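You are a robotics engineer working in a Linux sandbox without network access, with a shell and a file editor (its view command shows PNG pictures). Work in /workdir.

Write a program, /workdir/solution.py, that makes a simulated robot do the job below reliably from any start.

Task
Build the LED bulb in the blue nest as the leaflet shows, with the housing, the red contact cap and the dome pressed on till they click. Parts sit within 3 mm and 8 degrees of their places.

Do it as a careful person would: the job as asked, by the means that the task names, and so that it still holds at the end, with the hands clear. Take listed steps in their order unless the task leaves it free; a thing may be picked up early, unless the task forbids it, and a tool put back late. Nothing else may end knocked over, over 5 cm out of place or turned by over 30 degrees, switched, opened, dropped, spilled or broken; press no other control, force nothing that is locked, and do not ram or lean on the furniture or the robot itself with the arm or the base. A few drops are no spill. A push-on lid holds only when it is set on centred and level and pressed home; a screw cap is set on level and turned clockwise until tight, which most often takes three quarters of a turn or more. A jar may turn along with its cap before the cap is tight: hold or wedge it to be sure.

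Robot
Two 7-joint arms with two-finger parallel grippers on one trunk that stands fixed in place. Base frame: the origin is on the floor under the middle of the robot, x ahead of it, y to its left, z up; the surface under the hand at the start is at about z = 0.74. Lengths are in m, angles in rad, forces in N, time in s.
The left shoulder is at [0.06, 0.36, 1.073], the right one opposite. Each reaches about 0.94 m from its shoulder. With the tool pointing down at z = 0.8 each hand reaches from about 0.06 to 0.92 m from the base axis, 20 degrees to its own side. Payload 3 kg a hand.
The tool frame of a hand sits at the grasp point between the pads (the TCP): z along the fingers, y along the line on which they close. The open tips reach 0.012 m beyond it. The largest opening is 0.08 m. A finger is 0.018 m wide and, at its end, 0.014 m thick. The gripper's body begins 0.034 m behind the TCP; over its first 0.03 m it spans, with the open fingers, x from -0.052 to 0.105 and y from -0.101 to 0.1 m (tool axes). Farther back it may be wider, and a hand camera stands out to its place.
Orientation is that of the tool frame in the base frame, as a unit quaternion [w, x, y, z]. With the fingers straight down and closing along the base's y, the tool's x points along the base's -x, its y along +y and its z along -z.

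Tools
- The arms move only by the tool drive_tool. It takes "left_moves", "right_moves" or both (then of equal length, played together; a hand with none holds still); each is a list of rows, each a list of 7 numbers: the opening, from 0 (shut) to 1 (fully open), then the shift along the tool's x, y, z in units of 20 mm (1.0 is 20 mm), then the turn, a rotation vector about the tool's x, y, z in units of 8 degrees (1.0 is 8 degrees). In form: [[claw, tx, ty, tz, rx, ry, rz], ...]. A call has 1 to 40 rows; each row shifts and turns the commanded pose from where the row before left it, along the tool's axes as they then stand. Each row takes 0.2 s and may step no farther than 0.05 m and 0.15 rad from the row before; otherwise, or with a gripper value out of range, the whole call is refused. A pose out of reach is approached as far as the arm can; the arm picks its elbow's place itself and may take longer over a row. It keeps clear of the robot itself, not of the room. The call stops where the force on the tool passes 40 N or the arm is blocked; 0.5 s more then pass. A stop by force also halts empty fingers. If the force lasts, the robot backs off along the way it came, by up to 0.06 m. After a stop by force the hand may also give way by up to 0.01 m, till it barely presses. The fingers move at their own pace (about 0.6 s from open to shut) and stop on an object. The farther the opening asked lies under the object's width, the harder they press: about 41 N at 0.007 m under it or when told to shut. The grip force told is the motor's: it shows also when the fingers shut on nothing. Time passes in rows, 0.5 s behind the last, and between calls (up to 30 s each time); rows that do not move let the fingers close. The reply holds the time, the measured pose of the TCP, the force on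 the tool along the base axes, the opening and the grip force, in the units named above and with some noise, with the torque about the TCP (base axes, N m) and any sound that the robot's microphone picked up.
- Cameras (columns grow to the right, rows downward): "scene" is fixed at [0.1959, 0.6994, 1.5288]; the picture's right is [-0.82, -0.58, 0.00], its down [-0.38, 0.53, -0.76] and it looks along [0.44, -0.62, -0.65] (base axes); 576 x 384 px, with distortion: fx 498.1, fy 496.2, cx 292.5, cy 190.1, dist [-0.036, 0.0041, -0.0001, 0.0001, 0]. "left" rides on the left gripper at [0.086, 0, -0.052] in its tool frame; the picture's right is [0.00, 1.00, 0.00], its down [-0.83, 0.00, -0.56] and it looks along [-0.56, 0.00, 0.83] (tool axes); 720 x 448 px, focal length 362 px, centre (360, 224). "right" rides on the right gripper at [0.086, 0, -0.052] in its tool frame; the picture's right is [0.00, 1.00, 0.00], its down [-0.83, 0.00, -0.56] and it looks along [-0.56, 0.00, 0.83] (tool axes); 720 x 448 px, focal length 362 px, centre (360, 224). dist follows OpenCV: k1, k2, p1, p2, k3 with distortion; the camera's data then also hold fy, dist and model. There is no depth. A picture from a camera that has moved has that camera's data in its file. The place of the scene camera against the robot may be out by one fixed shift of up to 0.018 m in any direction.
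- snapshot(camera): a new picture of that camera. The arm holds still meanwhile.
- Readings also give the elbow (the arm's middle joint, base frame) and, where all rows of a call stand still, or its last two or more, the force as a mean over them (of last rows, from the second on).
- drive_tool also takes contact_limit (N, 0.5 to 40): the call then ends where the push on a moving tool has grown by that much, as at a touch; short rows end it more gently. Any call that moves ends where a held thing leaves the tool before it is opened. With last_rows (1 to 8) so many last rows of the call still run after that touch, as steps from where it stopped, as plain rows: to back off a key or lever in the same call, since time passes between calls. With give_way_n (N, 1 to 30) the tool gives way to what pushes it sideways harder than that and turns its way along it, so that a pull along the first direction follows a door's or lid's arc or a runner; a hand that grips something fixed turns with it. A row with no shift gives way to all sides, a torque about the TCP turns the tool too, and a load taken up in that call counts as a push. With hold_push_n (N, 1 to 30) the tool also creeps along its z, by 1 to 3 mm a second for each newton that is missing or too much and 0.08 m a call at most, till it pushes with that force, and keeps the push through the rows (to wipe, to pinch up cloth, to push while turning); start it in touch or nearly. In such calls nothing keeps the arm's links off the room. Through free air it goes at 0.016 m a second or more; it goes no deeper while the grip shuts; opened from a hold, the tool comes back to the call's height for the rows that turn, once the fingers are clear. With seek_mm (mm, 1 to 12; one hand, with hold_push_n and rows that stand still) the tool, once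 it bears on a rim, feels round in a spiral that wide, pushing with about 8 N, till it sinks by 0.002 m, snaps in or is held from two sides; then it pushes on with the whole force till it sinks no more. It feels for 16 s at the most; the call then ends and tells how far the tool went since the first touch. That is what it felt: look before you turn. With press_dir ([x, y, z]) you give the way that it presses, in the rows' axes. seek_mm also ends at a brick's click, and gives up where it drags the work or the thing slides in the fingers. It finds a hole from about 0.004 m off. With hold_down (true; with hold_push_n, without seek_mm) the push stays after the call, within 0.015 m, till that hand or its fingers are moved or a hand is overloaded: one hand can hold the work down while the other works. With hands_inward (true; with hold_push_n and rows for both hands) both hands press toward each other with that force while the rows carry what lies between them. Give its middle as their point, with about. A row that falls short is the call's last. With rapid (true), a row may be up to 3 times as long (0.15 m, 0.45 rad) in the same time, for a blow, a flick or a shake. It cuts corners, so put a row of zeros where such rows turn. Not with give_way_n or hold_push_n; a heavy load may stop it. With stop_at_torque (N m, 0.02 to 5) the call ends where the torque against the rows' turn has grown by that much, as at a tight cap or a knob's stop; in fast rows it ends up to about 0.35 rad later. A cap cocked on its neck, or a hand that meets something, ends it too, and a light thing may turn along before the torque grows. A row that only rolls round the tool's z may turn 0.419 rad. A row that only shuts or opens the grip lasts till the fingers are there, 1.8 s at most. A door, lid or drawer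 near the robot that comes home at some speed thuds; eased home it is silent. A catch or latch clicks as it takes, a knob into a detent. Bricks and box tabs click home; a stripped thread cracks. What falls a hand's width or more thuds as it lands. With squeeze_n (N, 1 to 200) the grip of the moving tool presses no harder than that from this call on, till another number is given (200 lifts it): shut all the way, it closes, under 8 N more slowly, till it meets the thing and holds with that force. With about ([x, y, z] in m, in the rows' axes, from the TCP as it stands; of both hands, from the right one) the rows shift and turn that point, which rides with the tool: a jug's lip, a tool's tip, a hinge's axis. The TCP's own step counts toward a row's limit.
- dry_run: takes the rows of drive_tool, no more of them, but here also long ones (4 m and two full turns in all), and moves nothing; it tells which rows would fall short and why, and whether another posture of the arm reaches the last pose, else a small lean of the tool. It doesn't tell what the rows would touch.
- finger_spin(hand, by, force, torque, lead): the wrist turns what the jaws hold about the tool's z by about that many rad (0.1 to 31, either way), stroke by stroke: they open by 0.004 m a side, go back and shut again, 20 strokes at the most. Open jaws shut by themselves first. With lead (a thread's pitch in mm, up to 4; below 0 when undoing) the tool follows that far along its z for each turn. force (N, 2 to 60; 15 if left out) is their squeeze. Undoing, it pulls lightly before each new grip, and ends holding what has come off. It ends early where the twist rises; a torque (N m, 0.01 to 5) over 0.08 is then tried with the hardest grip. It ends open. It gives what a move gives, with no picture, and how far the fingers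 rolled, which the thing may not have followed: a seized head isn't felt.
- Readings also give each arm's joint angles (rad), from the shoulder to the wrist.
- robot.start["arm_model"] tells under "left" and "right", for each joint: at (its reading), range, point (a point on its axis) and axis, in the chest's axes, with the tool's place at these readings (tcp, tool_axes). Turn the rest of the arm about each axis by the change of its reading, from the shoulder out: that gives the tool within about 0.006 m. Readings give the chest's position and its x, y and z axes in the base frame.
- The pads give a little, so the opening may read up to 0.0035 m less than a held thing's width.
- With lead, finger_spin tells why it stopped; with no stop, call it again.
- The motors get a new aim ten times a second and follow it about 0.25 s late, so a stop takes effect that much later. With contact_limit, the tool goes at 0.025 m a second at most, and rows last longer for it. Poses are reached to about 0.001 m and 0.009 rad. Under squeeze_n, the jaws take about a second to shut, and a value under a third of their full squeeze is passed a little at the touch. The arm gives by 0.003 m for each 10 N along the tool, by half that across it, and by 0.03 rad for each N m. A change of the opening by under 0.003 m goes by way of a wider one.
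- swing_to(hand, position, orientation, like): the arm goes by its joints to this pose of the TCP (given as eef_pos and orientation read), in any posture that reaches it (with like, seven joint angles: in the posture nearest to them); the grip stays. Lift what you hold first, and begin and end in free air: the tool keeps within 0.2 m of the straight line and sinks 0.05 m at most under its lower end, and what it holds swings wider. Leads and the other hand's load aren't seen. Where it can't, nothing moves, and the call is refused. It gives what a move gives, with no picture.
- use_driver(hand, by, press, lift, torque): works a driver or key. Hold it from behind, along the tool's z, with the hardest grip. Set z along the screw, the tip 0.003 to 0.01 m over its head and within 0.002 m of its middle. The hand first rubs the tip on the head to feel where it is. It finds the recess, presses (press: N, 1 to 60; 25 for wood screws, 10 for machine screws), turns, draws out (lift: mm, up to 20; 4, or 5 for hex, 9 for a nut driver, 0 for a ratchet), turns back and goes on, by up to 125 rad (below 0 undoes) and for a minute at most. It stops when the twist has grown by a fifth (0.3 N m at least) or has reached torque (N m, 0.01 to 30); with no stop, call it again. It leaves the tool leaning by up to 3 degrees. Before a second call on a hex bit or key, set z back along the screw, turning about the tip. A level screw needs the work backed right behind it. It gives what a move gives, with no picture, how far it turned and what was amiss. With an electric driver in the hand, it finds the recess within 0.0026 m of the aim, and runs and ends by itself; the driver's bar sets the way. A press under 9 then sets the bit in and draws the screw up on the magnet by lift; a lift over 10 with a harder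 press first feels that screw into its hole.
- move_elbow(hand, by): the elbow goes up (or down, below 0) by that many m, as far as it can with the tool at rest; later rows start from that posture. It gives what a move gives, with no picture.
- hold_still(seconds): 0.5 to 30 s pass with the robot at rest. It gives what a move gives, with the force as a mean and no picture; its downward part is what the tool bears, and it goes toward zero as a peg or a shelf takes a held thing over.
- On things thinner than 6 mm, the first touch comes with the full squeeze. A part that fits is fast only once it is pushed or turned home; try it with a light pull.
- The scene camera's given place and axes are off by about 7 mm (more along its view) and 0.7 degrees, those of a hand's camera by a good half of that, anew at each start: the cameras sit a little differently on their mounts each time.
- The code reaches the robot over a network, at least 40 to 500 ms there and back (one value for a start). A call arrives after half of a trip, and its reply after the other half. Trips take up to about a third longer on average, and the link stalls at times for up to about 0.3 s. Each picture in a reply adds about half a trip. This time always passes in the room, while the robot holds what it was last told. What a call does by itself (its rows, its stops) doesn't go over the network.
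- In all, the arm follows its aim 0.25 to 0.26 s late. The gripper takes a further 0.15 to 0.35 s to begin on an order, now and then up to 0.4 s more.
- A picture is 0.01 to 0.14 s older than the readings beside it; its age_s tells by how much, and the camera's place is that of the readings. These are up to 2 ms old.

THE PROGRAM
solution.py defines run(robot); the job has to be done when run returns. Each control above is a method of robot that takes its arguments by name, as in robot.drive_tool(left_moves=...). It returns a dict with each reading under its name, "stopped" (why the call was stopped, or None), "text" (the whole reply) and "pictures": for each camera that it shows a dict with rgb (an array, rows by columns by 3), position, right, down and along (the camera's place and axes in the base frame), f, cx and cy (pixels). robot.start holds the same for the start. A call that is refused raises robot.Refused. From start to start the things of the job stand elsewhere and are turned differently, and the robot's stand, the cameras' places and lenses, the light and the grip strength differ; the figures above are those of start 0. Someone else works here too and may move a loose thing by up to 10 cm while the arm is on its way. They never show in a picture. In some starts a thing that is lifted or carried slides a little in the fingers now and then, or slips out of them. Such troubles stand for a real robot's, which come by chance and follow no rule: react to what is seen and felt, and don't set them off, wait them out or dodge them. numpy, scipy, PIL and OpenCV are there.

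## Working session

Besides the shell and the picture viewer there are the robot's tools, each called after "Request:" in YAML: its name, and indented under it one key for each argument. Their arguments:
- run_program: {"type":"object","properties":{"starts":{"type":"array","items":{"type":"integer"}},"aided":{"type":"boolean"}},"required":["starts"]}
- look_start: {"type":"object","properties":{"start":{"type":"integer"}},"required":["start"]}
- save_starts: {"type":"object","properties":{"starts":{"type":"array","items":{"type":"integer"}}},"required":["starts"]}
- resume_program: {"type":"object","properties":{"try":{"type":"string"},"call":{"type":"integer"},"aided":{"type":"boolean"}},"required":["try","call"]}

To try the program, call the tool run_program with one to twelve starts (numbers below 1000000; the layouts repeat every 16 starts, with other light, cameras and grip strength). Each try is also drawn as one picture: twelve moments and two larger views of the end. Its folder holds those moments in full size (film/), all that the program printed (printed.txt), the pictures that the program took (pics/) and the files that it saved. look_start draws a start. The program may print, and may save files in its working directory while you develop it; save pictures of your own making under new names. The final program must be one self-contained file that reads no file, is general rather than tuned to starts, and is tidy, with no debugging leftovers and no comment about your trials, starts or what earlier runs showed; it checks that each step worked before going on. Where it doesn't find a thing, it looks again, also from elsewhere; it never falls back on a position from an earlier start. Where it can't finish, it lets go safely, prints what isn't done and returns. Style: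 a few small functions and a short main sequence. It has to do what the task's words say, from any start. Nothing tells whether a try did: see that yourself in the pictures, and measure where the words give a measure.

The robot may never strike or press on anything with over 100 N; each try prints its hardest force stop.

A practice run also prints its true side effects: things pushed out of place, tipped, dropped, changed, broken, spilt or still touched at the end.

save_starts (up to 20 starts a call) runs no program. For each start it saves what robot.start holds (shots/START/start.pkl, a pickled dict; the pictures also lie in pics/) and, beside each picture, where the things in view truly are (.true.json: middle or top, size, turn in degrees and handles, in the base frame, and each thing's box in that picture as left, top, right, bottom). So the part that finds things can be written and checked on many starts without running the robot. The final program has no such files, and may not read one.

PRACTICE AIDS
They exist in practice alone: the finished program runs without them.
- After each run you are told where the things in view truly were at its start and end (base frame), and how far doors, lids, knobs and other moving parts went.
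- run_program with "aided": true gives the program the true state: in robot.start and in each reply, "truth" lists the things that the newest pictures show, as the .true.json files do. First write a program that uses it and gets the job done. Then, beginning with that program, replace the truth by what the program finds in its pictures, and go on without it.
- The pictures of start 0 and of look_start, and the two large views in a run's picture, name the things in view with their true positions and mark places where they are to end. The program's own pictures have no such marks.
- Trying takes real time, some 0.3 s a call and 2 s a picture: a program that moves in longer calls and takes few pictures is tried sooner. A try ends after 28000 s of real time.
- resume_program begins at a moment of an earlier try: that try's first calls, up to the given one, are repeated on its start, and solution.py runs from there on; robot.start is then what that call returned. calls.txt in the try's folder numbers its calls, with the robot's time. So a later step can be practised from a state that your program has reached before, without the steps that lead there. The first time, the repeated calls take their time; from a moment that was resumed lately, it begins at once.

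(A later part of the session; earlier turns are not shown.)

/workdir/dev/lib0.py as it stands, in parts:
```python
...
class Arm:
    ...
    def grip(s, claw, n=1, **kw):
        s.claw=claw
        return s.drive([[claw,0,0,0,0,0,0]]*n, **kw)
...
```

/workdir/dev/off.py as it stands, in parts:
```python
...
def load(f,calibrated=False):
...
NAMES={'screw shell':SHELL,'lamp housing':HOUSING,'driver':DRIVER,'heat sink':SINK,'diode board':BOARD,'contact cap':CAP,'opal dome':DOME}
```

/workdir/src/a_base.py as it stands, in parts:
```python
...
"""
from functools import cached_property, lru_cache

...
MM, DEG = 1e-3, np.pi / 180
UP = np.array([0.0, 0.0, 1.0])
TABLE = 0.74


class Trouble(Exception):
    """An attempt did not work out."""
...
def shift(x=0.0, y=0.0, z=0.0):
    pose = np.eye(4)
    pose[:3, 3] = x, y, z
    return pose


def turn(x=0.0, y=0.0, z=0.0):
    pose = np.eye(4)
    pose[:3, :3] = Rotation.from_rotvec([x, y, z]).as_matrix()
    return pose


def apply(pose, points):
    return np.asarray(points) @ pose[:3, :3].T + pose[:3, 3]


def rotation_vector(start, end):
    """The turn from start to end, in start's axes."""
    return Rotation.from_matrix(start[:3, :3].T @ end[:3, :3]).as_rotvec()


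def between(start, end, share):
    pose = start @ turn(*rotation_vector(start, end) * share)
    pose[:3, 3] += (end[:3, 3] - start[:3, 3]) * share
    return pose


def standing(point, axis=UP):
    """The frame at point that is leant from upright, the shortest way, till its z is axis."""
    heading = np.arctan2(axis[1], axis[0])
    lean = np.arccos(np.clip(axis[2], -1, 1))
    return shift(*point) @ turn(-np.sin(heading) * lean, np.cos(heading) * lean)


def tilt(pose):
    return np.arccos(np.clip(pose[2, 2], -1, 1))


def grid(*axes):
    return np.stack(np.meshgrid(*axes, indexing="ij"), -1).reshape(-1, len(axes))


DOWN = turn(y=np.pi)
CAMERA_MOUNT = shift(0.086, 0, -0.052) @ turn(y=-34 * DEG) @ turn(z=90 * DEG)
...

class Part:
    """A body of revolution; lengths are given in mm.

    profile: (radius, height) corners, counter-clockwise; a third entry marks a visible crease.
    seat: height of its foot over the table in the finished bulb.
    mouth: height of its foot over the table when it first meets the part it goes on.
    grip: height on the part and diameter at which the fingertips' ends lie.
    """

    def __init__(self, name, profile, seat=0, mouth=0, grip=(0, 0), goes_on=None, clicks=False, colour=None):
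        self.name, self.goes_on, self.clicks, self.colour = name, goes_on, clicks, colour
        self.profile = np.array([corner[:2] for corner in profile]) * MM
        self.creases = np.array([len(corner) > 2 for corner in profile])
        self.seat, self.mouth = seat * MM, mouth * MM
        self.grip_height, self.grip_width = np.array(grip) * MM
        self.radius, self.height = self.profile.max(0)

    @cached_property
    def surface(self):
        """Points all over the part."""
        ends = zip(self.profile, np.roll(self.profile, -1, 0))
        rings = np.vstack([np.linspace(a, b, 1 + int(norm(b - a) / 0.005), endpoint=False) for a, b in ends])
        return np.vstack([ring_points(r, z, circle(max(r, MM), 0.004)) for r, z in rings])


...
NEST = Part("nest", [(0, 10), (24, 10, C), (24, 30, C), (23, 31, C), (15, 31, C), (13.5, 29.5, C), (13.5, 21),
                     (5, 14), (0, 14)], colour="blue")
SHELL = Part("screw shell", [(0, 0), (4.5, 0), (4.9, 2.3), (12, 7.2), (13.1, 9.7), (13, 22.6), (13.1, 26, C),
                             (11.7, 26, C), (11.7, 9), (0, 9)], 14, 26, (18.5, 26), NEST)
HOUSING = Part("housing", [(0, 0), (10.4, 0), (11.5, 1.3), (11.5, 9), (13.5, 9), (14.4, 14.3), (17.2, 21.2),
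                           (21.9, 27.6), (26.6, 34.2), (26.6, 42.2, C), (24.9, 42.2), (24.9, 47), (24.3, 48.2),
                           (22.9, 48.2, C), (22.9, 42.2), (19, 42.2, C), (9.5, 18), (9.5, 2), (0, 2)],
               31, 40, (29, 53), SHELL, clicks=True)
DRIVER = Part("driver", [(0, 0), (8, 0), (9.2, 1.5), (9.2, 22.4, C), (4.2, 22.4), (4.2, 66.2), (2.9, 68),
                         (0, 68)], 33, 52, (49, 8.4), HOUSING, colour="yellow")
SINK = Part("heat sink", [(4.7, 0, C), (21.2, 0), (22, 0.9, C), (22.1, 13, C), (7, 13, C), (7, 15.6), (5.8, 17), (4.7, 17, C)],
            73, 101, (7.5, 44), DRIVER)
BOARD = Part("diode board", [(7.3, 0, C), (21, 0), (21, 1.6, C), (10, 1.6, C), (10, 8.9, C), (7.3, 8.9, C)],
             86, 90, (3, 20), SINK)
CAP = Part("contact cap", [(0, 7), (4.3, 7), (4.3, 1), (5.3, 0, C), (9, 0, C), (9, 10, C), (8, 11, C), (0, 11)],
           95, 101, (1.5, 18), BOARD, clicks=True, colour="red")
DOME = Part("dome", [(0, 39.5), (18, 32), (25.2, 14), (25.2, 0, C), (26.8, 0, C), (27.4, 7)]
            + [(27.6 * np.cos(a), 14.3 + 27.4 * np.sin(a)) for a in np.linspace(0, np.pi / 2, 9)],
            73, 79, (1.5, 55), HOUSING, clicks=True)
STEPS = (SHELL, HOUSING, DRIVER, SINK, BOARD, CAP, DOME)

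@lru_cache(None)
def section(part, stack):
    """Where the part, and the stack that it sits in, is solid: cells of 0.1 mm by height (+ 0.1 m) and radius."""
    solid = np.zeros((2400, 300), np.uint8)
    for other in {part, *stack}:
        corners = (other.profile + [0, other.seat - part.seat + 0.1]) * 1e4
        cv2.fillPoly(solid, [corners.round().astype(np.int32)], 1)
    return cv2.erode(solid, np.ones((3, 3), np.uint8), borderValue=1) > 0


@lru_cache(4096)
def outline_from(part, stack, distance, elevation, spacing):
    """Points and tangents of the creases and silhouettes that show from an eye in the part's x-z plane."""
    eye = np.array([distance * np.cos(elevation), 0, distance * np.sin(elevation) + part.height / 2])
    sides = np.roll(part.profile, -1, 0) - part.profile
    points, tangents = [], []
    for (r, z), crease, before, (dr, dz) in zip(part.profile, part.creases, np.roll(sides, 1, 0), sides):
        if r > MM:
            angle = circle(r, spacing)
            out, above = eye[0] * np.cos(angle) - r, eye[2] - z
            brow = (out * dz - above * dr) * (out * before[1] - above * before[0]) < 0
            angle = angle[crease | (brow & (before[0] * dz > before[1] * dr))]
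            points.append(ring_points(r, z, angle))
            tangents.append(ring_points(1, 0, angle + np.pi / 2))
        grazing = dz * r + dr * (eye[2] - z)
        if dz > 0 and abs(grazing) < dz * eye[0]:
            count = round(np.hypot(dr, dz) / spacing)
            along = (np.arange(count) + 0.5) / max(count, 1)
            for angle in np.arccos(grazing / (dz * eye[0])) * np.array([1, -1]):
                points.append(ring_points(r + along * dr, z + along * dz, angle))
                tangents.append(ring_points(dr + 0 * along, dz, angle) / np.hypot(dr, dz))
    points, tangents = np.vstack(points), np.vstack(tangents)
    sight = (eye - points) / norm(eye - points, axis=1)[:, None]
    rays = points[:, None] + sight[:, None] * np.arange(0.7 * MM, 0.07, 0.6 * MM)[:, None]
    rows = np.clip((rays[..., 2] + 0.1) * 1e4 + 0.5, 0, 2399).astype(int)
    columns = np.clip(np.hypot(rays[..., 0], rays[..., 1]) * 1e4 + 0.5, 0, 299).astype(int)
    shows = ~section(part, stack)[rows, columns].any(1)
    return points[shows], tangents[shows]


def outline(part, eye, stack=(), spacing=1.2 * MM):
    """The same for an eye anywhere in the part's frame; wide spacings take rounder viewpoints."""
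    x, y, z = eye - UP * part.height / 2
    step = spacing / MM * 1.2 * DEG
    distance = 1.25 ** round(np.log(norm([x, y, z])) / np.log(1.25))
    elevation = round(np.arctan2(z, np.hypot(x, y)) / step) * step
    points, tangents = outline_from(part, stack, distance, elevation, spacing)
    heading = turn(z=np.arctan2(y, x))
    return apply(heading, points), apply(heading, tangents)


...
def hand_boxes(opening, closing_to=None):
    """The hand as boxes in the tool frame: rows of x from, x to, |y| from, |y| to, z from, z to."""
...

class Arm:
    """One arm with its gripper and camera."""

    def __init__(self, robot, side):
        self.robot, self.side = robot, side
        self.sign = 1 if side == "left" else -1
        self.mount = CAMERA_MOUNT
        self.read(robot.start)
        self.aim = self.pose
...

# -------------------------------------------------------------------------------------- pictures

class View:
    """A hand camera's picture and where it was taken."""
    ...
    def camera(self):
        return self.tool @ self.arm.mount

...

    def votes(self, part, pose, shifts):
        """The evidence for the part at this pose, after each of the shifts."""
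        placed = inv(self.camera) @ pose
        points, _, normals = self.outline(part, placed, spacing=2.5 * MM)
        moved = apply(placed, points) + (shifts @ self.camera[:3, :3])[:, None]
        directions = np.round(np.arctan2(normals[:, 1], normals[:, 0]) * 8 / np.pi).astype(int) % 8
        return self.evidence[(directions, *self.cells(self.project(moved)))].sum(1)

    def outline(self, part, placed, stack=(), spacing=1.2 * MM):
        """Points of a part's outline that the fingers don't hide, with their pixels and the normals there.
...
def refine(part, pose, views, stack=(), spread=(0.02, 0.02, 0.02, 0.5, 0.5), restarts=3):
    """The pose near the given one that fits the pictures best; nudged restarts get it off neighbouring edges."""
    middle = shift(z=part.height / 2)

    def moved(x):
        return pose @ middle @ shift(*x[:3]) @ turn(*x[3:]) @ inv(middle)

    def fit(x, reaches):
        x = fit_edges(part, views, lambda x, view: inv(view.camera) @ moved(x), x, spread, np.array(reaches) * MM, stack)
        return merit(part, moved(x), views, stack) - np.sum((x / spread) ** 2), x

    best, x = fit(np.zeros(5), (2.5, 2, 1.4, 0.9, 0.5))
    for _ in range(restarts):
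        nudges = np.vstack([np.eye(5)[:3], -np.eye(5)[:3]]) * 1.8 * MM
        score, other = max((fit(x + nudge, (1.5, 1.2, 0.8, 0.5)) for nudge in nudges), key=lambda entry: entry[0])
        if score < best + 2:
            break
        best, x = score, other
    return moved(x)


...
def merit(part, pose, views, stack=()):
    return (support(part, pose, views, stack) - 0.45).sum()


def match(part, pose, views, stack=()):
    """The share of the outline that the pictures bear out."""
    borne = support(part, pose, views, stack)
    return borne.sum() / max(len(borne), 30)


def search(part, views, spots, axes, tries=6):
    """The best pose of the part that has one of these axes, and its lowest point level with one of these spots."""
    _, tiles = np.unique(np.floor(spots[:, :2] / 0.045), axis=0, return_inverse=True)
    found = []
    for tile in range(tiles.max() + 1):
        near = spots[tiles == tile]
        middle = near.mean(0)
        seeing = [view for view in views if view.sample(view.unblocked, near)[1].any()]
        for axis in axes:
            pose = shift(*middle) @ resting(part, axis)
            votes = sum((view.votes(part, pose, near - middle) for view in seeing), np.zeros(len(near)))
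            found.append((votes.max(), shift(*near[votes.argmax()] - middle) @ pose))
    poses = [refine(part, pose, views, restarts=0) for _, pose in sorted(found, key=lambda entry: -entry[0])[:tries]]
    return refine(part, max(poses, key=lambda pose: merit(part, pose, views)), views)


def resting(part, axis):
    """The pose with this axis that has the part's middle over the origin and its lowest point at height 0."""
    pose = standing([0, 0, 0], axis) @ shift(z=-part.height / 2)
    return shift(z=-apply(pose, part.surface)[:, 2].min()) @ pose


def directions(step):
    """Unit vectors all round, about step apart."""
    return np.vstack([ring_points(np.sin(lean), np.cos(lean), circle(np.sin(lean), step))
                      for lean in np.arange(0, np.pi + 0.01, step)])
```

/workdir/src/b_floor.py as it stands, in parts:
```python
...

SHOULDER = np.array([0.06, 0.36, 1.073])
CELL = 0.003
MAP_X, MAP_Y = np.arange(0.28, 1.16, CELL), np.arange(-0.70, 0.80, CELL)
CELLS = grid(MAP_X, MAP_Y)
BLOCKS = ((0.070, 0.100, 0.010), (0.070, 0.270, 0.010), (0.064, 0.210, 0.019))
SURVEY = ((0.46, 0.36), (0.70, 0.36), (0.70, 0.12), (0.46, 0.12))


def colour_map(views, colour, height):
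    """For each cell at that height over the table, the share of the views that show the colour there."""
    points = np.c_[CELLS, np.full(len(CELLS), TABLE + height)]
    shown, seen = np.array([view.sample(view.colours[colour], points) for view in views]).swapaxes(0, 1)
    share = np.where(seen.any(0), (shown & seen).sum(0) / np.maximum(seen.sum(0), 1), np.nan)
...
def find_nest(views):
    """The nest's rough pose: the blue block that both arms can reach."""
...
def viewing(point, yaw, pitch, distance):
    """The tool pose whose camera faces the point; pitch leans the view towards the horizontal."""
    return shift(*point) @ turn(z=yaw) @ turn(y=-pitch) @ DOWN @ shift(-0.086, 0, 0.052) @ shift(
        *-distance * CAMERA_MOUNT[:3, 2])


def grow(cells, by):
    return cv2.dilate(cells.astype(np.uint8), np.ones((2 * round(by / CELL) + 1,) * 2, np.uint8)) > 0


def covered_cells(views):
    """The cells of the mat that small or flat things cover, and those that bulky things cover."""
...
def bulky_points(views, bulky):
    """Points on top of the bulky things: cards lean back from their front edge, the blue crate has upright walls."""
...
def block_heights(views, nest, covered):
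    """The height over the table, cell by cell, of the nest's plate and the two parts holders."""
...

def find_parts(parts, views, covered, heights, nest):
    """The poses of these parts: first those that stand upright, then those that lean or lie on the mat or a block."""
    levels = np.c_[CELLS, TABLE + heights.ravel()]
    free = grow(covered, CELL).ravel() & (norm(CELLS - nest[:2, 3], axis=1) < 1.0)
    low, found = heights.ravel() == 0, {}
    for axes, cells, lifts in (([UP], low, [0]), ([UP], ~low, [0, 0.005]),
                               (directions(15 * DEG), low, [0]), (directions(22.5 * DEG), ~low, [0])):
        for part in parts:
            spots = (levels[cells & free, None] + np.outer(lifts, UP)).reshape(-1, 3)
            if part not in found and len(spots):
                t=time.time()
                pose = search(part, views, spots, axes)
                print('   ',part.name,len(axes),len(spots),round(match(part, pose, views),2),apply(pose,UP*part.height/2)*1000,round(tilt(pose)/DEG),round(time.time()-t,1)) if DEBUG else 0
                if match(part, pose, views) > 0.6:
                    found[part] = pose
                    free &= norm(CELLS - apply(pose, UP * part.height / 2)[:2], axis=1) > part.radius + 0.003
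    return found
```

```bash
cd /workdir; python - <<'E'
s=open('src/a_base.py').read()
i=s.index("class Part:"); j=s.index("    @cached_property\n    def surface")
s=s[:i]+'''class Part:
    """A body of revolution; lengths are given in mm.

    profile: (radius, height) corners, counter-clockwise; a third entry marks a visible crease.
    seat: height of its foot over the table in the finished bulb.
    mouth: height of its foot over the table when it first meets the part it goes on.
    width: diameter where it is held.
    holds: pairs of the height at which the pads bear and how far the fingertips go past that; the best first.
    goes_on, lines_up_with: the parts on whose axes it is entered and brought home.
    """

    def __init__(self, name, profile, seat=0, mouth=0, width=0, holds=(), goes_on=None, lines_up_with=None,
                 clicks=False):
        self.name, self.goes_on, self.lines_up_with, self.clicks = name, goes_on, lines_up_with, clicks
        self.profile = np.array([corner[:2] for corner in profile]) * MM
        self.creases = np.array([len(corner) > 2 for corner in profile])
        self.seat, self.mouth, self.width, self.holds = seat * MM, mouth * MM, width * MM, np.array(holds) * MM
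        self.radius, self.height = self.profile.max(0)
        self.middle = UP * self.height / 2

'''+s[j:]
s=s.replace('(5, 14), (0, 14)], colour="blue")','(5, 14), (0, 14)])')
s=s.replace("(0, 9)], 14, 26, (18.5, 26), NEST)","(0, 9)],\n             14, 24, 26, [(22.5, 4), (24.5, 2.5)], NEST, NEST)")
s=s.replace("31, 40, (29, 53), SHELL, clicks=True)","31, 40, 53, [(38, 9), (38, 4)], SHELL, NEST, clicks=True)")
s=s.replace('(0, 68)], 33, 52, (49, 8.4), HOUSING, colour="yellow")','(0, 68)],\n              33, 52, 8.4, [(58, 9), (58, 2.5)], HOUSING, HOUSING)')
s=s.replace("73, 101, (7.5, 44), DRIVER)","73, 101, 44, [(10.5, 3), (12, 2.5)], DRIVER, HOUSING)")
s=s.replace("86, 90, (3, 20), SINK)","86, 90, 20, [(6, 3), (7.5, 2.5)], SINK, SINK)")
s=s.replace('95, 101, (1.5, 18), BOARD, clicks=True, colour="red")','95, 101, 18, [(5.5, 4), (7.5, 2.5)], BOARD, BOARD, clicks=True)')
s=s.replace("73, 79, (1.5, 55), HOUSING, clicks=True)","73, 79, 55, [(14.3, 12.5), (14.3, 5)], HOUSING, NEST, clicks=True)")
s=s.replace("eye - UP * part.height / 2","eye - part.middle").replace("    middle = shift(z=part.height / 2)\n","    middle = shift(*part.middle)\n").replace("shift(z=-part.height / 2)","shift(*-part.middle)")
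i=s.index("def standing("); j=s.index("def tilt(")
s=s[:i]+'''def standing(point, axis=UP):
    """The frame at point whose z is axis and whose y is level."""
    return shift(*point) @ turn(z=np.arctan2(axis[1], axis[0])) @ turn(y=np.arccos(np.clip(axis[2], -1, 1)))


'''+s[j:]
# hand
i=s.index("class Arm:"); j=s.index("# -------------------------------------------------------------------------------------- pictures")
s=s[:i]+'''@lru_cache(None)
def hand_points(opening):
    """Points all over the front and back of the hand's boxes."""
    half = np.vstack([grid(*(np.linspace(a, b, 2 + int((b - a) / 0.02)) for a, b in ((x0, x1), (max(y0, 0), y1))), z)
                      for x0, x1, y0, y1, *z in hand_boxes(opening)])
    return np.vstack([half, half * [1, -1, 1]])


def clearance(tool, points, boxes):
    """The least sideways room, up to 6 mm, between the points and the hand as it comes in along its z."""
    x, y, z = apply(inv(tool), points).T
    x0, x1, y0, y1, _, front = boxes.T[..., None]
    gaps = np.max([x0 - x, x - x1, y0 - abs(y), abs(y) - y1], axis=0)
    return gaps[z < front + 0.6 * MM].min(initial=6 * MM)


class Arm:
    """One arm with its gripper and camera.

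    aim is the pose that would bring the tool to where it was last sent; load is the part in the
    fingers and held its pose in the tool frame.
    """

    def __init__(self, robot, side):
        self.robot, self.side = robot, side
        self.sign = 1 if side == "left" else -1
        self.shoulder = SHOULDER * [1, self.sign, 1]
        self.parking = shift(0.42, 0.40 * self.sign, 1.02) @ DOWN
        self.mount = CAMERA_MOUNT
        self.read(robot.start)
        self.aim, self.claw, self.clicked, self.load, self.held = self.pose, 1.0, False, None, None

    def read(self, reply):
        w, x, y, z = reply[f"{self.side}_orientation"]
        self.pose = shift(*reply[f"{self.side}_eef_pos"]) @ turn(*Rotation.from_quat([x, y, z, w]).as_rotvec())
        self.opening = reply[f"{self.side}_grip_width"]

    def bearing(self, point):
        return np.arctan2(*(point - self.shoulder)[1::-1])

    def strain(self, tool):
        """How awkward a tool pose is for this arm: about 0 when easy, infinite when out of reach."""
        x, y, z = apply(inv(tool), self.shoulder)
        stretch = np.hypot(np.hypot(x, y) - 0.088, z + 0.207)
        twist, across = abs(np.arctan2(y, x)), max(0, -self.sign * tool[1, 3])
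        return np.inf if stretch > 0.712 else twist ** 2 + 100 * max(0, stretch - 0.67) + 20 * across

    def rows(self, path, sweep=0.14):
        """Rows for a path of (pose, longest step) legs."""
        rows, here = [], self.aim
        for goal, step in path:
            rotation = rotation_vector(here, goal)
            count = int(max(norm(goal[:3, 3] - here[:3, 3]) / step, norm(rotation) / sweep)) + 1
            for i in range(count):
                move = between(here, goal, i / count)[:3, :3].T @ (goal[:3, 3] - here[:3, 3]) / count
                rows.append([self.claw, *(move / 0.02).tolist(), *(rotation / count / (8 * DEG)).tolist()])
            here = goal
        return rows

    def reaches(self, *poses):
        rows = self.rows([(pose, 0.2) for pose in poses], sweep=0.5)
        return "every row is in reach" in self.robot.dry_run(**{f"{self.side}_moves": rows[:40]})["text"]

    def follow(self, *path, **options):
        """Drives along the path; tells whether it got through without a stop."""
        rows, stopped = self.rows(path), None
        while rows and not stopped:
            reply = self.robot.drive_tool(**{f"{self.side}_moves": rows[:40]}, **options)
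            rows, stopped = rows[40:], reply["stopped"]
            self.read(reply)
            self.clicked |= any(line.startswith("heard") and ("snap" in line or "click" in line)
                                for line in reply["text"].splitlines())
        goal = path[-1][0]
        arrived = not stopped and norm((self.pose - goal)[:3, 3]) < 0.006 and norm(rotation_vector(self.pose, goal)) < 0.04
        self.aim = between(goal, self.pose, 0.5) if arrived else self.pose
        if self.load and self.opening < self.load.width - 0.005:
            part, self.load = self.load, None
            raise Trouble(f"the {part.name} has slipped out of the fingers")
        return arrived

    def steer(self, goal):
        """Feels its way to a pose close by, till the tool stands on it to within the joints' resolution."""
        for _ in range(3):
            if not self.follow((goal, 4 * MM), contact_limit=5) or norm((self.pose - goal)[:2, 3]) < 0.6 * MM:
                break

    def set_opening(self, width):
        self.claw = float(np.clip(width / 0.08, 0, 1))
        self.read(self.robot.drive_tool(**{f"{self.side}_moves": [[self.claw, 0, 0, 0, 0, 0, 0]]}))

    def let_go(self, width):
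        """Opens that far and backs off till the fingers are clear of the load."""
        depth = 0.012 - apply(self.held, self.load.surface)[:, 2].min()
        self.load = None
        self.set_opening(width)
        self.follow((self.aim @ shift(z=-depth - 0.005), 0.005))

    def look(self):
        self.read(self.robot.hold_still(seconds=0.5))
        return View(self, self.robot.snapshot(camera=self.side)["pictures"][self.side])


'''+s[j:]
s=s.replace("TABLE = 0.74\n","TABLE = 0.74\nSHOULDER = np.array([0.06, 0.36, 1.073])\n")
# stack in search
s=s.replace("def votes(self, part, pose, shifts):","def votes(self, part, pose, shifts, stack):").replace("self.outline(part, placed, spacing=2.5 * MM)","self.outline(part, placed, stack, 2.5 * MM)")
s=s.replace("def search(part, views, spots, axes, tries=6):","def search(part, views, spots, axes, stack=()):").replace("view.votes(part, pose, near - middle)","view.votes(part, pose, near - middle, stack)")
s=s.replace('''refine(part, pose, views, restarts=0) for _, pose in sorted(found, key=lambda entry: -entry[0])[:tries]]
    return refine(part, max(poses, key=lambda pose: merit(part, pose, views)), views)''','''refine(part, pose, views, stack, restarts=0) for _, pose in sorted(found, key=lambda entry: -entry[0])[:8]]
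    return refine(part, max(poses, key=lambda pose: merit(part, pose, views, stack)), views, stack)''')
open('src/a_base.py','w').write(s)

s=open('src/b_floor.py').read()
s=s.replace("SHOULDER = np.array([0.06, 0.36, 1.073])\n","")
s=s.replace('''SURVEY = ((0.46, 0.36), (0.70, 0.36), (0.70, 0.12), (0.46, 0.12))
''','''SURVEY = ((0.46, 0.36), (0.70, 0.36), (0.70, 0.12), (0.46, 0.12))


def cells_under(points):
    return tuple(np.clip((points[:, i] - axis[0]) / CELL + 0.5, 0, len(axis) - 1).astype(int)
                 for i, axis in enumerate((MAP_X, MAP_Y)))
''')
i=s.index("def find_parts")
s=s[:i]+'''def find_parts(parts, views, covered, heights):
    """The poses of these parts: first those that stand upright, then those that lean or lie on the mat or a block."""
    levels = np.c_[CELLS, TABLE + heights.ravel()]
    free = grow(covered, CELL).ravel() & (norm(abs(CELLS) - SHOULDER[:2], axis=1) < 0.9)
    low, found = heights.ravel() == 0, {}
    for axes, cells, lifts in (([UP], low, [0]), ([UP], ~low, [0, 0.005]),
                               (directions(18 * DEG), low, [0]), (directions(22.5 * DEG), ~low, [0])):
        for part in parts:
            spots = (levels[cells & free, None] + np.outer(lifts, UP)).reshape(-1, 3)
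            if part not in found and len(spots):
                pose = search(part, views, spots, axes)
                if match(part, pose, views) > 0.6:
                    found[part] = pose
                    free &= norm(CELLS - apply(pose, part.middle)[:2], axis=1) > part.radius + 0.003
    return found
'''
open('src/b_floor.py','w').write(s)
E
cat > src/c_bench.py <<'E'


# ----------------------------------------------------------------------------------------- bench

class Bench:
    """The two arms and what is known of the things on the table."""

    def __init__(self, robot):
        self.arms = Arm(robot, "left"), Arm(robot, "right")
        self.fixtures = np.zeros((0, 3))
        self.loose, self.built = {}, {}

    def obstacles(self, without=None):
        poses = {**self.loose, **self.built}
        return np.vstack([self.fixtures, *(apply(poses[part], part.surface) for part in poses if part is not without)])

    def relief(self, without=None):
        """Cell by cell, the height of the highest thing within 15 mm."""
        points, heights = self.obstacles(without), np.full((len(MAP_X), len(MAP_Y)), TABLE)
        np.maximum.at(heights, cells_under(points), points[:, 2])
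        return cv2.dilate(heights, np.ones((11, 11)))

    def clear_height(self, arm, tools):
        """The height of the tool at which hand and load pass over everything in all these poses."""
        relief, points = self.relief(arm.load), hand_points(round(arm.opening, 3))
        if arm.load:
            points = np.vstack([points, apply(arm.held, arm.load.surface)])
        moved = [(apply(tool, points), tool[2, 3]) for tool in tools]
        return 0.015 + max((relief[cells_under(spots)] - spots[:, 2]).max() + z for spots, z in moved)

    def move(self, arm, goal):
        """Takes the tool up, across and down to goal."""
        height = self.clear_height(arm, [between(arm.aim, goal, share) for share in np.linspace(0, 1, 50)])
        up, over = (shift(z=max(0, height - pose[2, 3])) @ pose for pose in (arm.aim, goal))
        if not arm.follow((up, 0.012), (over, 0.03 if arm.load else 0.048), (goal, 0.012)):
            raise Trouble(f"the {arm.side} hand does not get through")

    def park(self, but=None):
        for arm in self.arms:
            if arm is not but and norm((arm.pose - arm.parking)[:3, 3]) > 0.01:
                self.move(arm, arm.parking)

    def travel(self, arm, goal):
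        self.park(but=arm)
        self.move(arm, goal)

    def look_at(self, arm, point, side):
        """A close view of the point, from that angle to the side of the arm's bearing."""
        for distance in (0.16, 0.2, 0.25, 0.3):
            for share, pitch in ((1, 0), (1, 15 * DEG), (0.6, 25 * DEG), (0, 25 * DEG)):
                tool = viewing(point, arm.bearing(point) + side * share, pitch, distance)
                if arm.strain(tool) < 10 and tool[2, 3] > self.clear_height(arm, [tool]):
                    self.travel(arm, tool)
                    return arm.look()
        raise Trouble(f"the {arm.side} hand finds no place to look from")

    def survey_views(self, offset=0.0):
        """Pictures of the whole table by both hands."""
        views = []
        for arm in self.arms:
            for x, y in SURVEY:
                self.travel(arm, viewing((x - offset, (y + offset) * arm.sign, 1.10), 0, -20 * DEG, 0))
                views.append(arm.look())
        return views

    def calibrate(self, views):
        """Finds the nest and calibrates both cameras on it, with the nest in different parts of the picture."""
        self.fixtures = bulky_points(views, covered_cells(views)[1])
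        nest, found = find_nest(views), []
        for arm in self.arms[::-1]:
            own = [view for view in views if view.arm is arm]
            for yaw, pitch, back, aside in ((-45, 0, -0.03, -0.08), (0, 12, 0.08, 0), (45, 0, -0.03, 0.08)):
                heading = turn(z=arm.bearing(nest[:3, 3]) + yaw * DEG * arm.sign)
                tool = nest @ heading @ shift(-back, aside * arm.sign, 0.115) @ turn(y=-pitch * DEG) @ DOWN
                tool[2, 3] = max(tool[2, 3], self.clear_height(arm, [tool]))
                while arm.strain(tool) > 10:
                    tool = shift(*(arm.shoulder - tool[:3, 3]) * [0.02, 0.02, 0]) @ tool
                self.travel(arm, tool)
                own.append(arm.look())
            found.append(calibrate(arm, own, nest))
        self.built[NEST] = between(*found, 0.5)

    def survey(self, offset=0.0):
        """Maps the table and looks for all parts that are not yet built in."""
        views = self.survey_views(offset)
        if NEST not in self.built:
            self.calibrate(views)
        covered, bulky = covered_cells(views)
        heights = block_heights(views, self.built[NEST], covered)
        self.fixtures = np.vstack([bulky_points(views, bulky), np.c_[CELLS, TABLE + heights.ravel()][heights.ravel() > 0]])
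        covered &= norm(CELLS - self.built[NEST][:2, 3], axis=1).reshape(covered.shape) > NEST.radius + CELL
        self.loose = find_parts([part for part in STEPS if part not in self.built], views, covered, heights)


# ---------------------------------------------------------------------------------------- grasps

Grasp = namedtuple("Grasp", "cost arm tool opening over_nest")


def holds(part):
    """Ways to hold the part across its axis: a cost, the hand's lean from the axis, and the part's pose in the hand."""
    for rank, (height, depth) in enumerate(part.holds):
        for skew in np.arange(-130, 131, 10) * DEG:
            tool = shift(z=height) @ turn(y=skew) @ DOWN @ shift(z=depth - 0.012)
            if clearance(tool, part.surface, hand_boxes(part.width + 2 * MM)) > 0:
                yield 2 * rank + abs(skew) / (5 * DEG), skew, inv(tool)


def room(part, tool, points, opening):
    """The sideways room for gripping or letting go of the part with the hand there; -1 if it meets the table."""
    if apply(tool, hand_points(opening))[:, 2].min() < TABLE + 0.8 * MM:
        return -1
    return clearance(tool, points[norm(points - tool[:3, 3], axis=1) < 0.2], hand_boxes(opening, part.width))


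def plan_seating(bench, arm, part, held):
    """The cost of the best way to seat the part when it is held like that, and the tool's pose for it."""
    home, points = bench.built[NEST] @ shift(z=part.seat), bench.obstacles(part)
    tools = [home @ turn(z=arm.bearing(home[:3, 3]) + yaw * DEG) @ inv(held) for yaw in range(-120, 121, 30)]
    for tool in sorted(tools, key=arm.strain):
        if arm.strain(tool) < np.inf and room(part, tool, points, part.width + 0.008) > 2 * MM:
            return arm.strain(tool), tool
    return np.inf, None


def lean_left(skew):
    """How far from upright a part must be set down when the hand leans from its axis by skew."""
    return skew - np.clip(skew, -20 * DEG, 45 * DEG)


def plan_grasp(bench, part, pose):
    """The best grasp; its over_nest is None if the part has to be set down and gripped anew before it can go in."""
    frame, points, grasps = standing(pose[:3, 3], pose[:3, 2]), bench.obstacles(part), []
    for cost, skew, held in holds(part):
        tools = [frame @ turn(z=spin * DEG) @ inv(held) for spin in range(0, 360, 15)]
        for arm in bench.arms:
            rooms = [(room(part, tool, points, part.width + 2 * gap), gap, tool) for tool in tools
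                     if tool[2, 2] < -0.6 and arm.strain(tool) < 20 for gap in (0.008, 0.003)]
            rooms = [entry for entry in rooms if entry[0] > 1.5 * MM]
            if rooms:
                seating, over_nest = plan_seating(bench, arm, part, held)
                total = cost + seating if over_nest is not None else 50 + cost / 10 + abs(lean_left(skew)) / (5 * DEG)
                grasps += [Grasp(total + arm.strain(tool) + (0.014 - space - gap) / MM + 5 * abs(tool[2, 1]),
                                 arm, tool, part.width + 2 * gap, over_nest) for space, gap, tool in rooms]
    for grasp in sorted(grasps, key=lambda grasp: grasp.cost)[:40]:
        onward = [] if grasp.over_nest is None else [shift(z=0.04) @ grasp.over_nest, grasp.over_nest]
        if grasp.arm.reaches(grasp.tool @ shift(z=-0.05), grasp.tool, shift(z=0.08) @ grasp.tool, *onward):
            return grasp
    raise Trouble(f"there is no way to grip the {part.name}")


# ------------------------------------------------------------------------------ handling a part

def settled(part, pose, views):
    """The pose fitted to the views; a part that seems to stand flat on the mat, a block or a peg is taken to do so."""
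    pose = refine(part, pose, views)
    level = TABLE + min((0, 0.010, 0.015, 0.019), key=lambda level: abs(TABLE + level - pose[2, 3]))
    if tilt(pose) < 6 * DEG and abs(pose[2, 3] - level) < 2.5 * MM:
        flat = shift(*apply(pose, part.middle)[:2], level) @ turn(z=np.arctan2(pose[1, 0], pose[0, 0]))
        flat = refine(part, flat, views, spread=(0.02, 0.02, 1e-5, 1e-4, 1e-4))
        if match(part, flat, views) > match(part, pose, views) - 0.08:
            return flat
    return pose


def examine(bench, part):
    """Takes a close look at a loose part, from two sides if it is not upright; returns the views."""
    pose = bench.loose[part]
    middle = apply(pose, part.middle)
    arm, upright = bench.arms[int(middle[1] < 0)], tilt(pose) < 6 * DEG
    views = [bench.look_at(arm, middle, side * DEG * arm.sign) for side in ((40,) if upright else (-40, 40))]
    if not upright:
        near = np.arange(-0.004, 0.005, 0.002)
        spots = grid(near, near, [0]) + [*middle[:2], max(TABLE, apply(pose, part.surface)[:, 2].min() - MM)]
        pose = max(refine(part, pose, views), search(part, views, spots, directions(18 * DEG)),
                   key=lambda pose: merit(part, pose, views))
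    bench.loose[part] = confirmed(part, settled(part, pose, views), views)
    return views


def confirmed(part, pose, views):
    if min(match(part, pose, [view]) for view in views) < 0.5:
        raise Trouble(f"the {part.name} is not where it was seen")
    return pose


def pick(bench, part):
    """Grips the part; returns the arm that holds it."""
    views = examine(bench, part)
    pose = bench.loose[part]
    grasp = plan_grasp(bench, part, pose)
    arm, on_part = grasp.arm, inv(pose) @ grasp.tool
    depth = 0.012 - apply(inv(on_part), part.surface)[:, 2].min()
    arm.claw = grasp.opening / 0.08
    bench.travel(arm, grasp.tool @ shift(z=-max(0.03, depth + 0.012)))
    views.append(arm.look())
    pose = bench.loose[part] = confirmed(part, settled(part, pose, views), views)
    tool = pose @ on_part
    arm.follow((tool @ shift(z=-0.006), 0.004), contact_limit=4)
    arm.follow((tool, 0.002), contact_limit=4)
    if norm((arm.pose - tool)[:3, 3]) > 2.5 * MM:
        arm.follow((arm.aim @ shift(z=-depth), 0.005))
        raise Trouble(f"the fingers do not get round the {part.name}")
    arm.set_opening(0)
    held = inv(arm.pose) @ pose @ turn(z=np.arctan2(-on_part[0, 1], on_part[1, 1]))
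    arm.load, arm.held = part, shift(y=-apply(held, UP * part.holds[0, 0])[1]) @ held
    if not -0.004 < arm.opening - part.width < 0.002:
        arm.let_go(grasp.opening)
        raise Trouble(f"the {part.name} is not properly between the fingers")
    return arm


def check_hold(arm):
    """Looks at the load and notes where it now sits in the fingers."""
    part, views = arm.load, [arm.look()]
    firm = refine(part, arm.pose @ arm.held, views, spread=(1e-4, 1e-4, 1e-4, 0.001, 0.003), restarts=0)
    slid = refine(part, arm.pose @ arm.held, views, spread=(0.002, 1e-4, 0.005, 0.001, 0.2))
    pose = slid if match(part, slid, views) > match(part, firm, views) + 0.12 else firm
    arm.held = inv(arm.pose) @ pose


def set_down(bench, arm):
    """Stands the load on a free spot of the mat, as upright as the hand can."""
    part = arm.load
    free = cv2.distanceTransform(np.uint8(bench.relief(part) <= TABLE), cv2.DIST_L2, 3).ravel() * CELL
    wish = np.array([0.55, 0.25 * arm.sign])
    spot = CELLS[np.argmax(np.minimum(free, 0.1) - 0.15 * norm(CELLS - wish, axis=1) - (CELLS[:, 0] < 0.42))]
    skew = np.arctan2(arm.held[0, 2], -arm.held[2, 2])
    pose = turn(z=arm.bearing(np.r_[spot, 0])) @ turn(y=-lean_left(skew))
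    lowest = min(apply(pose, part.surface)[:, 2].min(),
                 apply(pose @ inv(arm.held), hand_points(part.width + 0.016))[:, 2].min())
    pose = shift(*spot, TABLE - lowest) @ pose
    bench.travel(arm, shift(z=0.012) @ pose @ inv(arm.held))
    arm.follow((shift(z=-MM) @ pose @ inv(arm.held), MM), contact_limit=3)
    bench.loose[part] = arm.pose @ arm.held
    arm.let_go(part.width + 0.016)


def on_axis(bench, part, height):
    """The point of a built-in part's axis at that height over the table."""
    foot, axis = bench.built[part][:3, 3], bench.built[part][:3, 2]
    return foot + axis * (TABLE + height - foot[2]) / axis[2]


def insert(bench, arm, tool):
    """Enters the load at the top of the stack and brings it home; tool gives the hand's heading."""
    part = arm.load
    heading = turn(z=np.arctan2(-tool[0, 1], tool[1, 1]))
    mouth, home = on_axis(bench, part.goes_on, part.mouth), on_axis(bench, part.lines_up_with, part.seat)
    above = max(other.seat + other.height for other in bench.built) + 0.008 - part.mouth

    def holding(point, rise):
        return shift(*point + UP * rise) @ heading @ inv(arm.held)

    def gap():
        return (arm.pose @ arm.held)[2, 3] - home[2]

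    bench.travel(arm, holding(mouth, above))
    for _ in range(3):
        check_hold(arm)
        arm.clicked = False
        arm.steer(holding(mouth, 2.5 * MM))
        arm.follow((holding(mouth, -3 * MM), MM), (holding(home, 0), 1.2 * MM), (holding(home, -4 * MM), MM),
                   contact_limit=6)
        for force in (12, 20):
            if part.clicks and not arm.clicked and gap() < part.mouth - part.seat - 2.5 * MM:
                arm.follow((holding(home, -0.012), MM), contact_limit=force)
        if arm.clicked if part.clicks else gap() < 2 * MM:
            arm.let_go(part.width + 0.008)
            return
        arm.follow((shift(z=TABLE + part.mouth + above - home[2] - gap()) @ arm.aim, 0.004))
    raise Trouble(f"the {part.name} does not go in")


def check_stack(bench, arm, part):
    """Looks at the nest from two sides and notes whether the part sits in its place there, or loose on top."""
    nest, stack = bench.built[NEST], tuple(bench.built)
    views = [bench.look_at(arm, apply(nest, UP * (part.seat + part.height)), side * DEG) for side in (-40, 40)]
    near = np.arange(-0.004, 0.005, 0.002)
    spots = apply(nest, grid(near, near, np.arange(part.seat, part.mouth + 0.003, 0.002)))
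    pose = search(part, views, spots, [UP], stack)
    bench.loose.pop(part, None)
    if match(part, pose, views, stack) > 0.5:
        error = apply(inv(nest) @ pose, part.middle) - part.middle - UP * part.seat
        in_place = norm(error[:2]) < 3 * MM and abs(error[2]) < 1.5 * MM and tilt(pose) < 6 * DEG
        (bench.built if in_place else bench.loose)[part] = pose
    if part in bench.built and HOUSING in stack:
        bench.built[HOUSING] = refine(HOUSING, bench.built[HOUSING], views, (*stack, part),
                                      spread=(0.001, 0.001, 0.0003, 0.02, 0.02))


def fit(bench, part):
    """One attempt at a step: pick the part, build it in and check it; or stand it up for a better grip."""
    arm = pick(bench, part)
    _, tool = plan_seating(bench, arm, part, arm.held)
    if tool is None:
        set_down(bench, arm)
        del bench.loose[part]
    else:
        insert(bench, arm, tool)
        check_stack(bench, arm, part)


def build_in(bench, part):
    """Tries till the part sits in its place, looking for it anew after each mishap; tells whether it does."""
    for attempt in range(7):
        try:
            if part not in bench.loose:
                bench.survey(offset=0.03 * (attempt % 3))
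            if part in bench.loose:
                fit(bench, part)
        except Trouble as trouble:
            print(f"Trying again: {trouble}.")
            for arm in bench.arms:
                if arm.load:
                    set_down(bench, arm)
            bench.loose.pop(part, None)
        if part in bench.built:
            return True
    return False


def run(robot):
    bench = Bench(robot)
    for part in STEPS:
        if not build_in(bench, part):
            print("Not done: " + ", ".join(step.name for step in STEPS if step not in bench.built) + " not built in.")
            break
    bench.park()
E
sed -i 's/^from functools import cached_property, lru_cache/from collections import namedtuple\n&/' src/a_base.py
cat > dev/t3.py <<'E'
from off import *
M=pickle.load(open('tmp/mounts.pkl','rb'))
class R:
    start=pickle.load(open('shots/1/start.pkl','rb'))
    def dry_run(s,**k): assert len(list(k.values())[0])<=40; return {'text':'every row is in reach'}
for f in sorted({k[0] for k in M}):
 arms,V=load(f); T={t['name']:t for v in V[:8] for t in v.truth}
 for side,A in arms.items(): A.mount,nest=M[f,side]
 b=Bench(R()); b.built[NEST]=nest; b.survey_views=lambda o:V[:8]; t=time.time(); b.survey(); print(f,round(time.time()-t))
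 pickle.dump((b.fixtures,{p.name:q for p,q in b.loose.items()},nest),open('tmp/scene_%s.pkl'%f.split('/')[1],'wb'))
 for n,p in NAMES.items():
    if p not in b.loose: print('  MISSING',n); continue
    q=b.loose[p]; t=time.time()
    try:
        g=plan_grasp(b,p,q); h=inv(g.tool)@q
        s=f'cost {g.cost:.1f} {g.arm.side} yaw {np.arctan2(-g.tool[0,1],g.tool[1,1])/DEG:.0f} skew {np.arctan2(h[0,2],-h[2,2])/DEG:.0f} gap {(g.opening-p.width)*500:.0f} direct {g.over_nest is not None} {time.time()-t:.1f}s'
    except Trouble as e: s=str(e)
    print('  ',n,(apply(q,p.middle)-T[n]['centre'])*1000,round(tilt(q)/DEG),T[n]['tilt'],round(match(p,q,V[:8]),2),s)
    b.built[p]=nest@shift(z=p.seat); del b.loose[p]
E
timeout 570 python -u dev/t3.py
```

```text
runs/010_start1/views.pkl 81
   screw shell [-0.13 -0.07  1.3 ] 49 46 0.81 cost 3.3 right yaw -179 skew -0 gap 8 direct True 2.1s
   lamp housing [-0.06 -0.78  1.28] 1 0 0.84 cost 0.1 left yaw -24 skew 0 gap 8 direct True 2.9s
   driver [ 0.76 -0.16  0.5 ] 0 0 0.73 cost 0.0 right yaw 25 skew -0 gap 8 direct True 5.1s
   heat sink [ 0.42 -0.16  1.12] 1 0 0.85 cost 0.1 left yaw -42 skew -0 gap 8 direct True 4.0s
   diode board [ 0.52 -0.95  0.6 ] 0 0 0.86 cost 0.0 right yaw 28 skew -0 gap 8 direct True 1.4s
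   contact cap [0.54 0.3  2.18] 4 0 0.78 cost 4.1 right yaw 31 skew -10 gap 8 direct True 1.7s
   opal dome [0.54 0.64 0.64] 4 0 0.91 cost 1.2 right yaw 73 skew -0 gap 8 direct True 1.0s
runs/011_start0/views.pkl 34
   screw shell [0.04 0.16 0.49] 1 0 0.81 cost 0.0 left yaw -12 skew 0 gap 8 direct True 2.0s
   lamp housing [-0.15 -0.18  0.11] 1 0 0.83 cost 0.1 left yaw -25 skew 0 gap 8 direct True 3.0s
   driver [-0.51 -0.56  2.66] 0 0 0.7 cost 0.0 left yaw 11 skew -0 gap 8 direct True 1.6s
   heat sink [ 0.58 -0.01  0.46] 15 15 0.81 cost 2.8 left yaw -8 skew 0 gap 8 direct True 2.7s
   diode board [-0.11  0.17  0.35] 1 0 0.82 cost 1.4 left yaw -39 skew -0 gap 8 direct True 1.0s
   contact cap [ 0.15 -0.05  1.26] 3 0 0.83 cost 0.7 left yaw -75 skew 0 gap 8 direct True 1.8s
   opal dome [-0.97  0.16 -0.58] 1 0 0.99 cost 4.5 right yaw 21 skew -0 gap 8 direct True 1.1s
runs/011_start12/views.pkl 39
   screw shell [ 0.4  -0.09  0.25] 1 0 0.85 cost 0.2 right yaw -3 skew -0 gap 8 direct True 3.1s
   lamp housing [-0.54 -0.52  0.59] 1 0 0.76 cost 3.5 left yaw -5 skew -10 gap 8 direct True 2.1s
   driver [ 0.29 -0.58  0.33] 0 0 0.71 cost 0.0 right yaw 24 skew -0 gap 8 direct True 4.2s
   heat sink [-0.45 -0.29  1.13] 0 0 0.89 there is no way to grip the heat sink
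   diode board [0.82 0.45 0.78] 1 0 0.83 cost 0.1 right yaw 3 skew -0 gap 8 direct True 0.5s
   contact cap [-0.11 -0.39  1.08] 3 0 0.75 cost 17.6 left yaw -117 skew -30 gap 8 direct True 2.5s
   opal dome [ 0.53 -0.09 -0.01] 1 0 0.87 cost 0.1 right yaw 13 skew 0 gap 8 direct True 1.7s
runs/011_start14/views.pkl 29
   screw shell [-0.56 -0.43  2.16] 2 0 0.68 cost 2.1 left yaw 3 skew -0 gap 8 direct True 2.1s
   lamp housing [-0.34 -0.24  0.78] 1 0 0.66 cost 2.0 left yaw -21 skew -0 gap 8 direct True 2.8s
   driver [0.68 0.34 3.59] 1 0 0.65 cost 2.0 left yaw -26 skew 0 gap 8 direct True 3.5s
   heat sink [ 0.31 -0.44  0.55] 1 0 0.73 cost 0.3 right yaw 57 skew 0 gap 8 direct True 2.8s
   diode board [ 0.83 -0.28 -1.59] 4 0 0.79 cost 0.1 right yaw 10 skew 0 gap 8 direct True 1.4s
   contact cap [ 0.02 -1.03  1.13] 3 0 0.74 cost 0.1 right yaw -5 skew 0 gap 8 direct True 0.7s
   opal dome [ 0.43 -0.99  0.78] 13 14 0.78 cost 2.2 right yaw -22 skew 0 gap 8 direct True 3.0s
runs/011_start15/views.pkl 32
   screw shell [-0.3   0.08  0.7 ] 1 0 0.91 cost 1.5 left yaw -11 skew -0 gap 8 direct True 1.3s
   lamp housing [ 0.34  0.67 -0.71] 1 0 0.86 cost 2.1 left yaw -1 skew -10 gap 8 direct True 1.0s
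   driver [ 0.31 -0.39  0.42] 0 0 0.77 cost 0.0 left yaw -24 skew 0 gap 8 direct True 3.7s
   heat sink [-0.05 -0.44  0.32] 1 0 0.87 cost 1.2 left yaw -34 skew -0 gap 8 direct True 2.9s
   diode board [-0.25 -1.    0.47] 1 0 0.8 cost 4.7 right yaw 11 skew -0 gap 8 direct True 0.6s
   contact cap [-0.02  0.06  0.81] 7 0 0.79 cost 5.4 right yaw 33 skew -10 gap 8 direct True 0.6s
   opal dome [ 1.46 -1.03 -1.67] 13 11 0.9 cost 6.3 right yaw -19 skew -10 gap 8 direct True 0.6s
runs/011_start17/views.pkl 78
   screw shell [-0.44  0.04  0.17] 48 46 0.84 cost 3.2 right yaw 180 skew -0 gap 8 direct True 1.9s
   lamp housing [-0.58  0.61  1.29] 2 0 0.83 cost 0.1 left yaw -28 skew -0 gap 8 direct True 2.8s
   driver [ 0.12  0.18 -0.36] 0 0 0.77 cost 0.0 right yaw 23 skew 0 gap 8 direct True 5.3s
   heat sink [-0.07  0.38  1.  ] 1 0 0.86 cost 0.0 left yaw -38 skew -0 gap 8 direct True 4.6s
   diode board [-0.51 -0.22  0.27] 0 0 0.89 cost 0.0 right yaw 25 skew 0 gap 8 direct True 1.7s
   contact cap [ 0.24 -0.52  0.72] 4 0 0.8 cost 2.1 right yaw 28 skew 0 gap 8 direct True 1.3s
   opal dome [-1.15  0.08 -0.11] 1 0 0.97 cost 0.1 right yaw 13 skew 0 gap 8 direct True 1.3s
runs/011_start9/views.pkl 36
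   screw shell [-1.34 -0.16 -0.  ] 5 0 0.81 cost 1.3 left yaw -3 skew -0 gap 8 direct True 2.7s
   lamp housing [ 0.53 -0.05  0.3 ] 3 0 0.78 cost 1.1 left yaw -14 skew 0 gap 8 direct True 2.2s
   driver [-0.43 -0.26  2.3 ] 1 0 0.74 cost 0.7 right yaw 39 skew 0 gap 8 direct True 6.4s
   heat sink [-0.58  0.43  2.07] 0 0 0.87 cost 0.0 right yaw 20 skew -0 gap 8 direct True 4.9s
   diode board [-0.91  0.02  0.18] 6 0 0.72 cost 0.5 right yaw 9 skew -0 gap 8 direct True 1.2s
   contact cap [-0.61 -0.18  1.64] 2 0 0.89 cost 3.6 right yaw 25 skew 0 gap 8 direct True 2.7s
   opal dome [-2.95  0.89 -0.98] 9 0 0.96 cost 2.8 right yaw -9 skew 0 gap 8 direct True 0.8s
runs/012_start19/views.pkl 40
   screw shell [-0.01 -0.08 -0.23] 0 0 0.89 cost 0.0 left yaw -22 skew -0 gap 8 direct True 3.6s
   lamp housing [-0.52 -0.37 -0.68] 1 0 0.83 cost 1.9 right yaw 17 skew -0 gap 8 direct True 2.1s
   driver [ 0.34 -0.61  0.08] 0 0 0.77 cost 0.0 left yaw -31 skew 0 gap 8 direct True 2.9s
   heat sink [-0.43 -0.11 -0.93] 15 18 0.68 cost 1.2 left yaw -64 skew -0 gap 8 direct True 3.1s
   diode board [-1.13 -0.62  0.93] 1 0 0.8 cost 1.0 right yaw 12 skew -0 gap 8 direct True 0.8s
   contact cap [-1.11 -0.67  0.77] 4 0 0.79 cost 1.7 right yaw 57 skew -0 gap 8 direct True 0.7s
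   opal dome [-1.59 -0.97  1.23] 10 10 0.96 cost 1.2 right yaw -30 skew -0 gap 8 direct True 1.3s
runs/012_start20/views.pkl 32
   screw shell [ 0.02  0.43 -0.27] 0 0 0.85 cost 0.0 left yaw -12 skew -0 gap 8 direct True 2.3s
   lamp housing [ 0.45 -0.62 -0.75] 0 0 0.81 cost 6.3 left yaw -11 skew -20 gap 8 direct True 0.5s
   driver [-0.62 -0.56  0.27] 0 0 0.81 cost 0.0 left yaw -1 skew 0 gap 8 direct True 1.8s
   heat sink [-0.84  0.28  0.63] 0 0 0.86 cost 4.7 right yaw 8 skew -0 gap 8 direct True 2.4s
   diode board [-0.54  0.23  0.01] 1 0 0.88 cost 4.7 right yaw 16 skew 0 gap 8 direct True 0.8s
   contact cap [-0.12  0.14  1.1 ] 3 0 0.86 cost 3.7 left yaw -67 skew 0 gap 8 direct True 1.5s
   opal dome [-0.7  -1.15 -1.46] 1 0 0.97 cost 5.3 right yaw -8 skew -10 gap 8 direct True 0.6s
```

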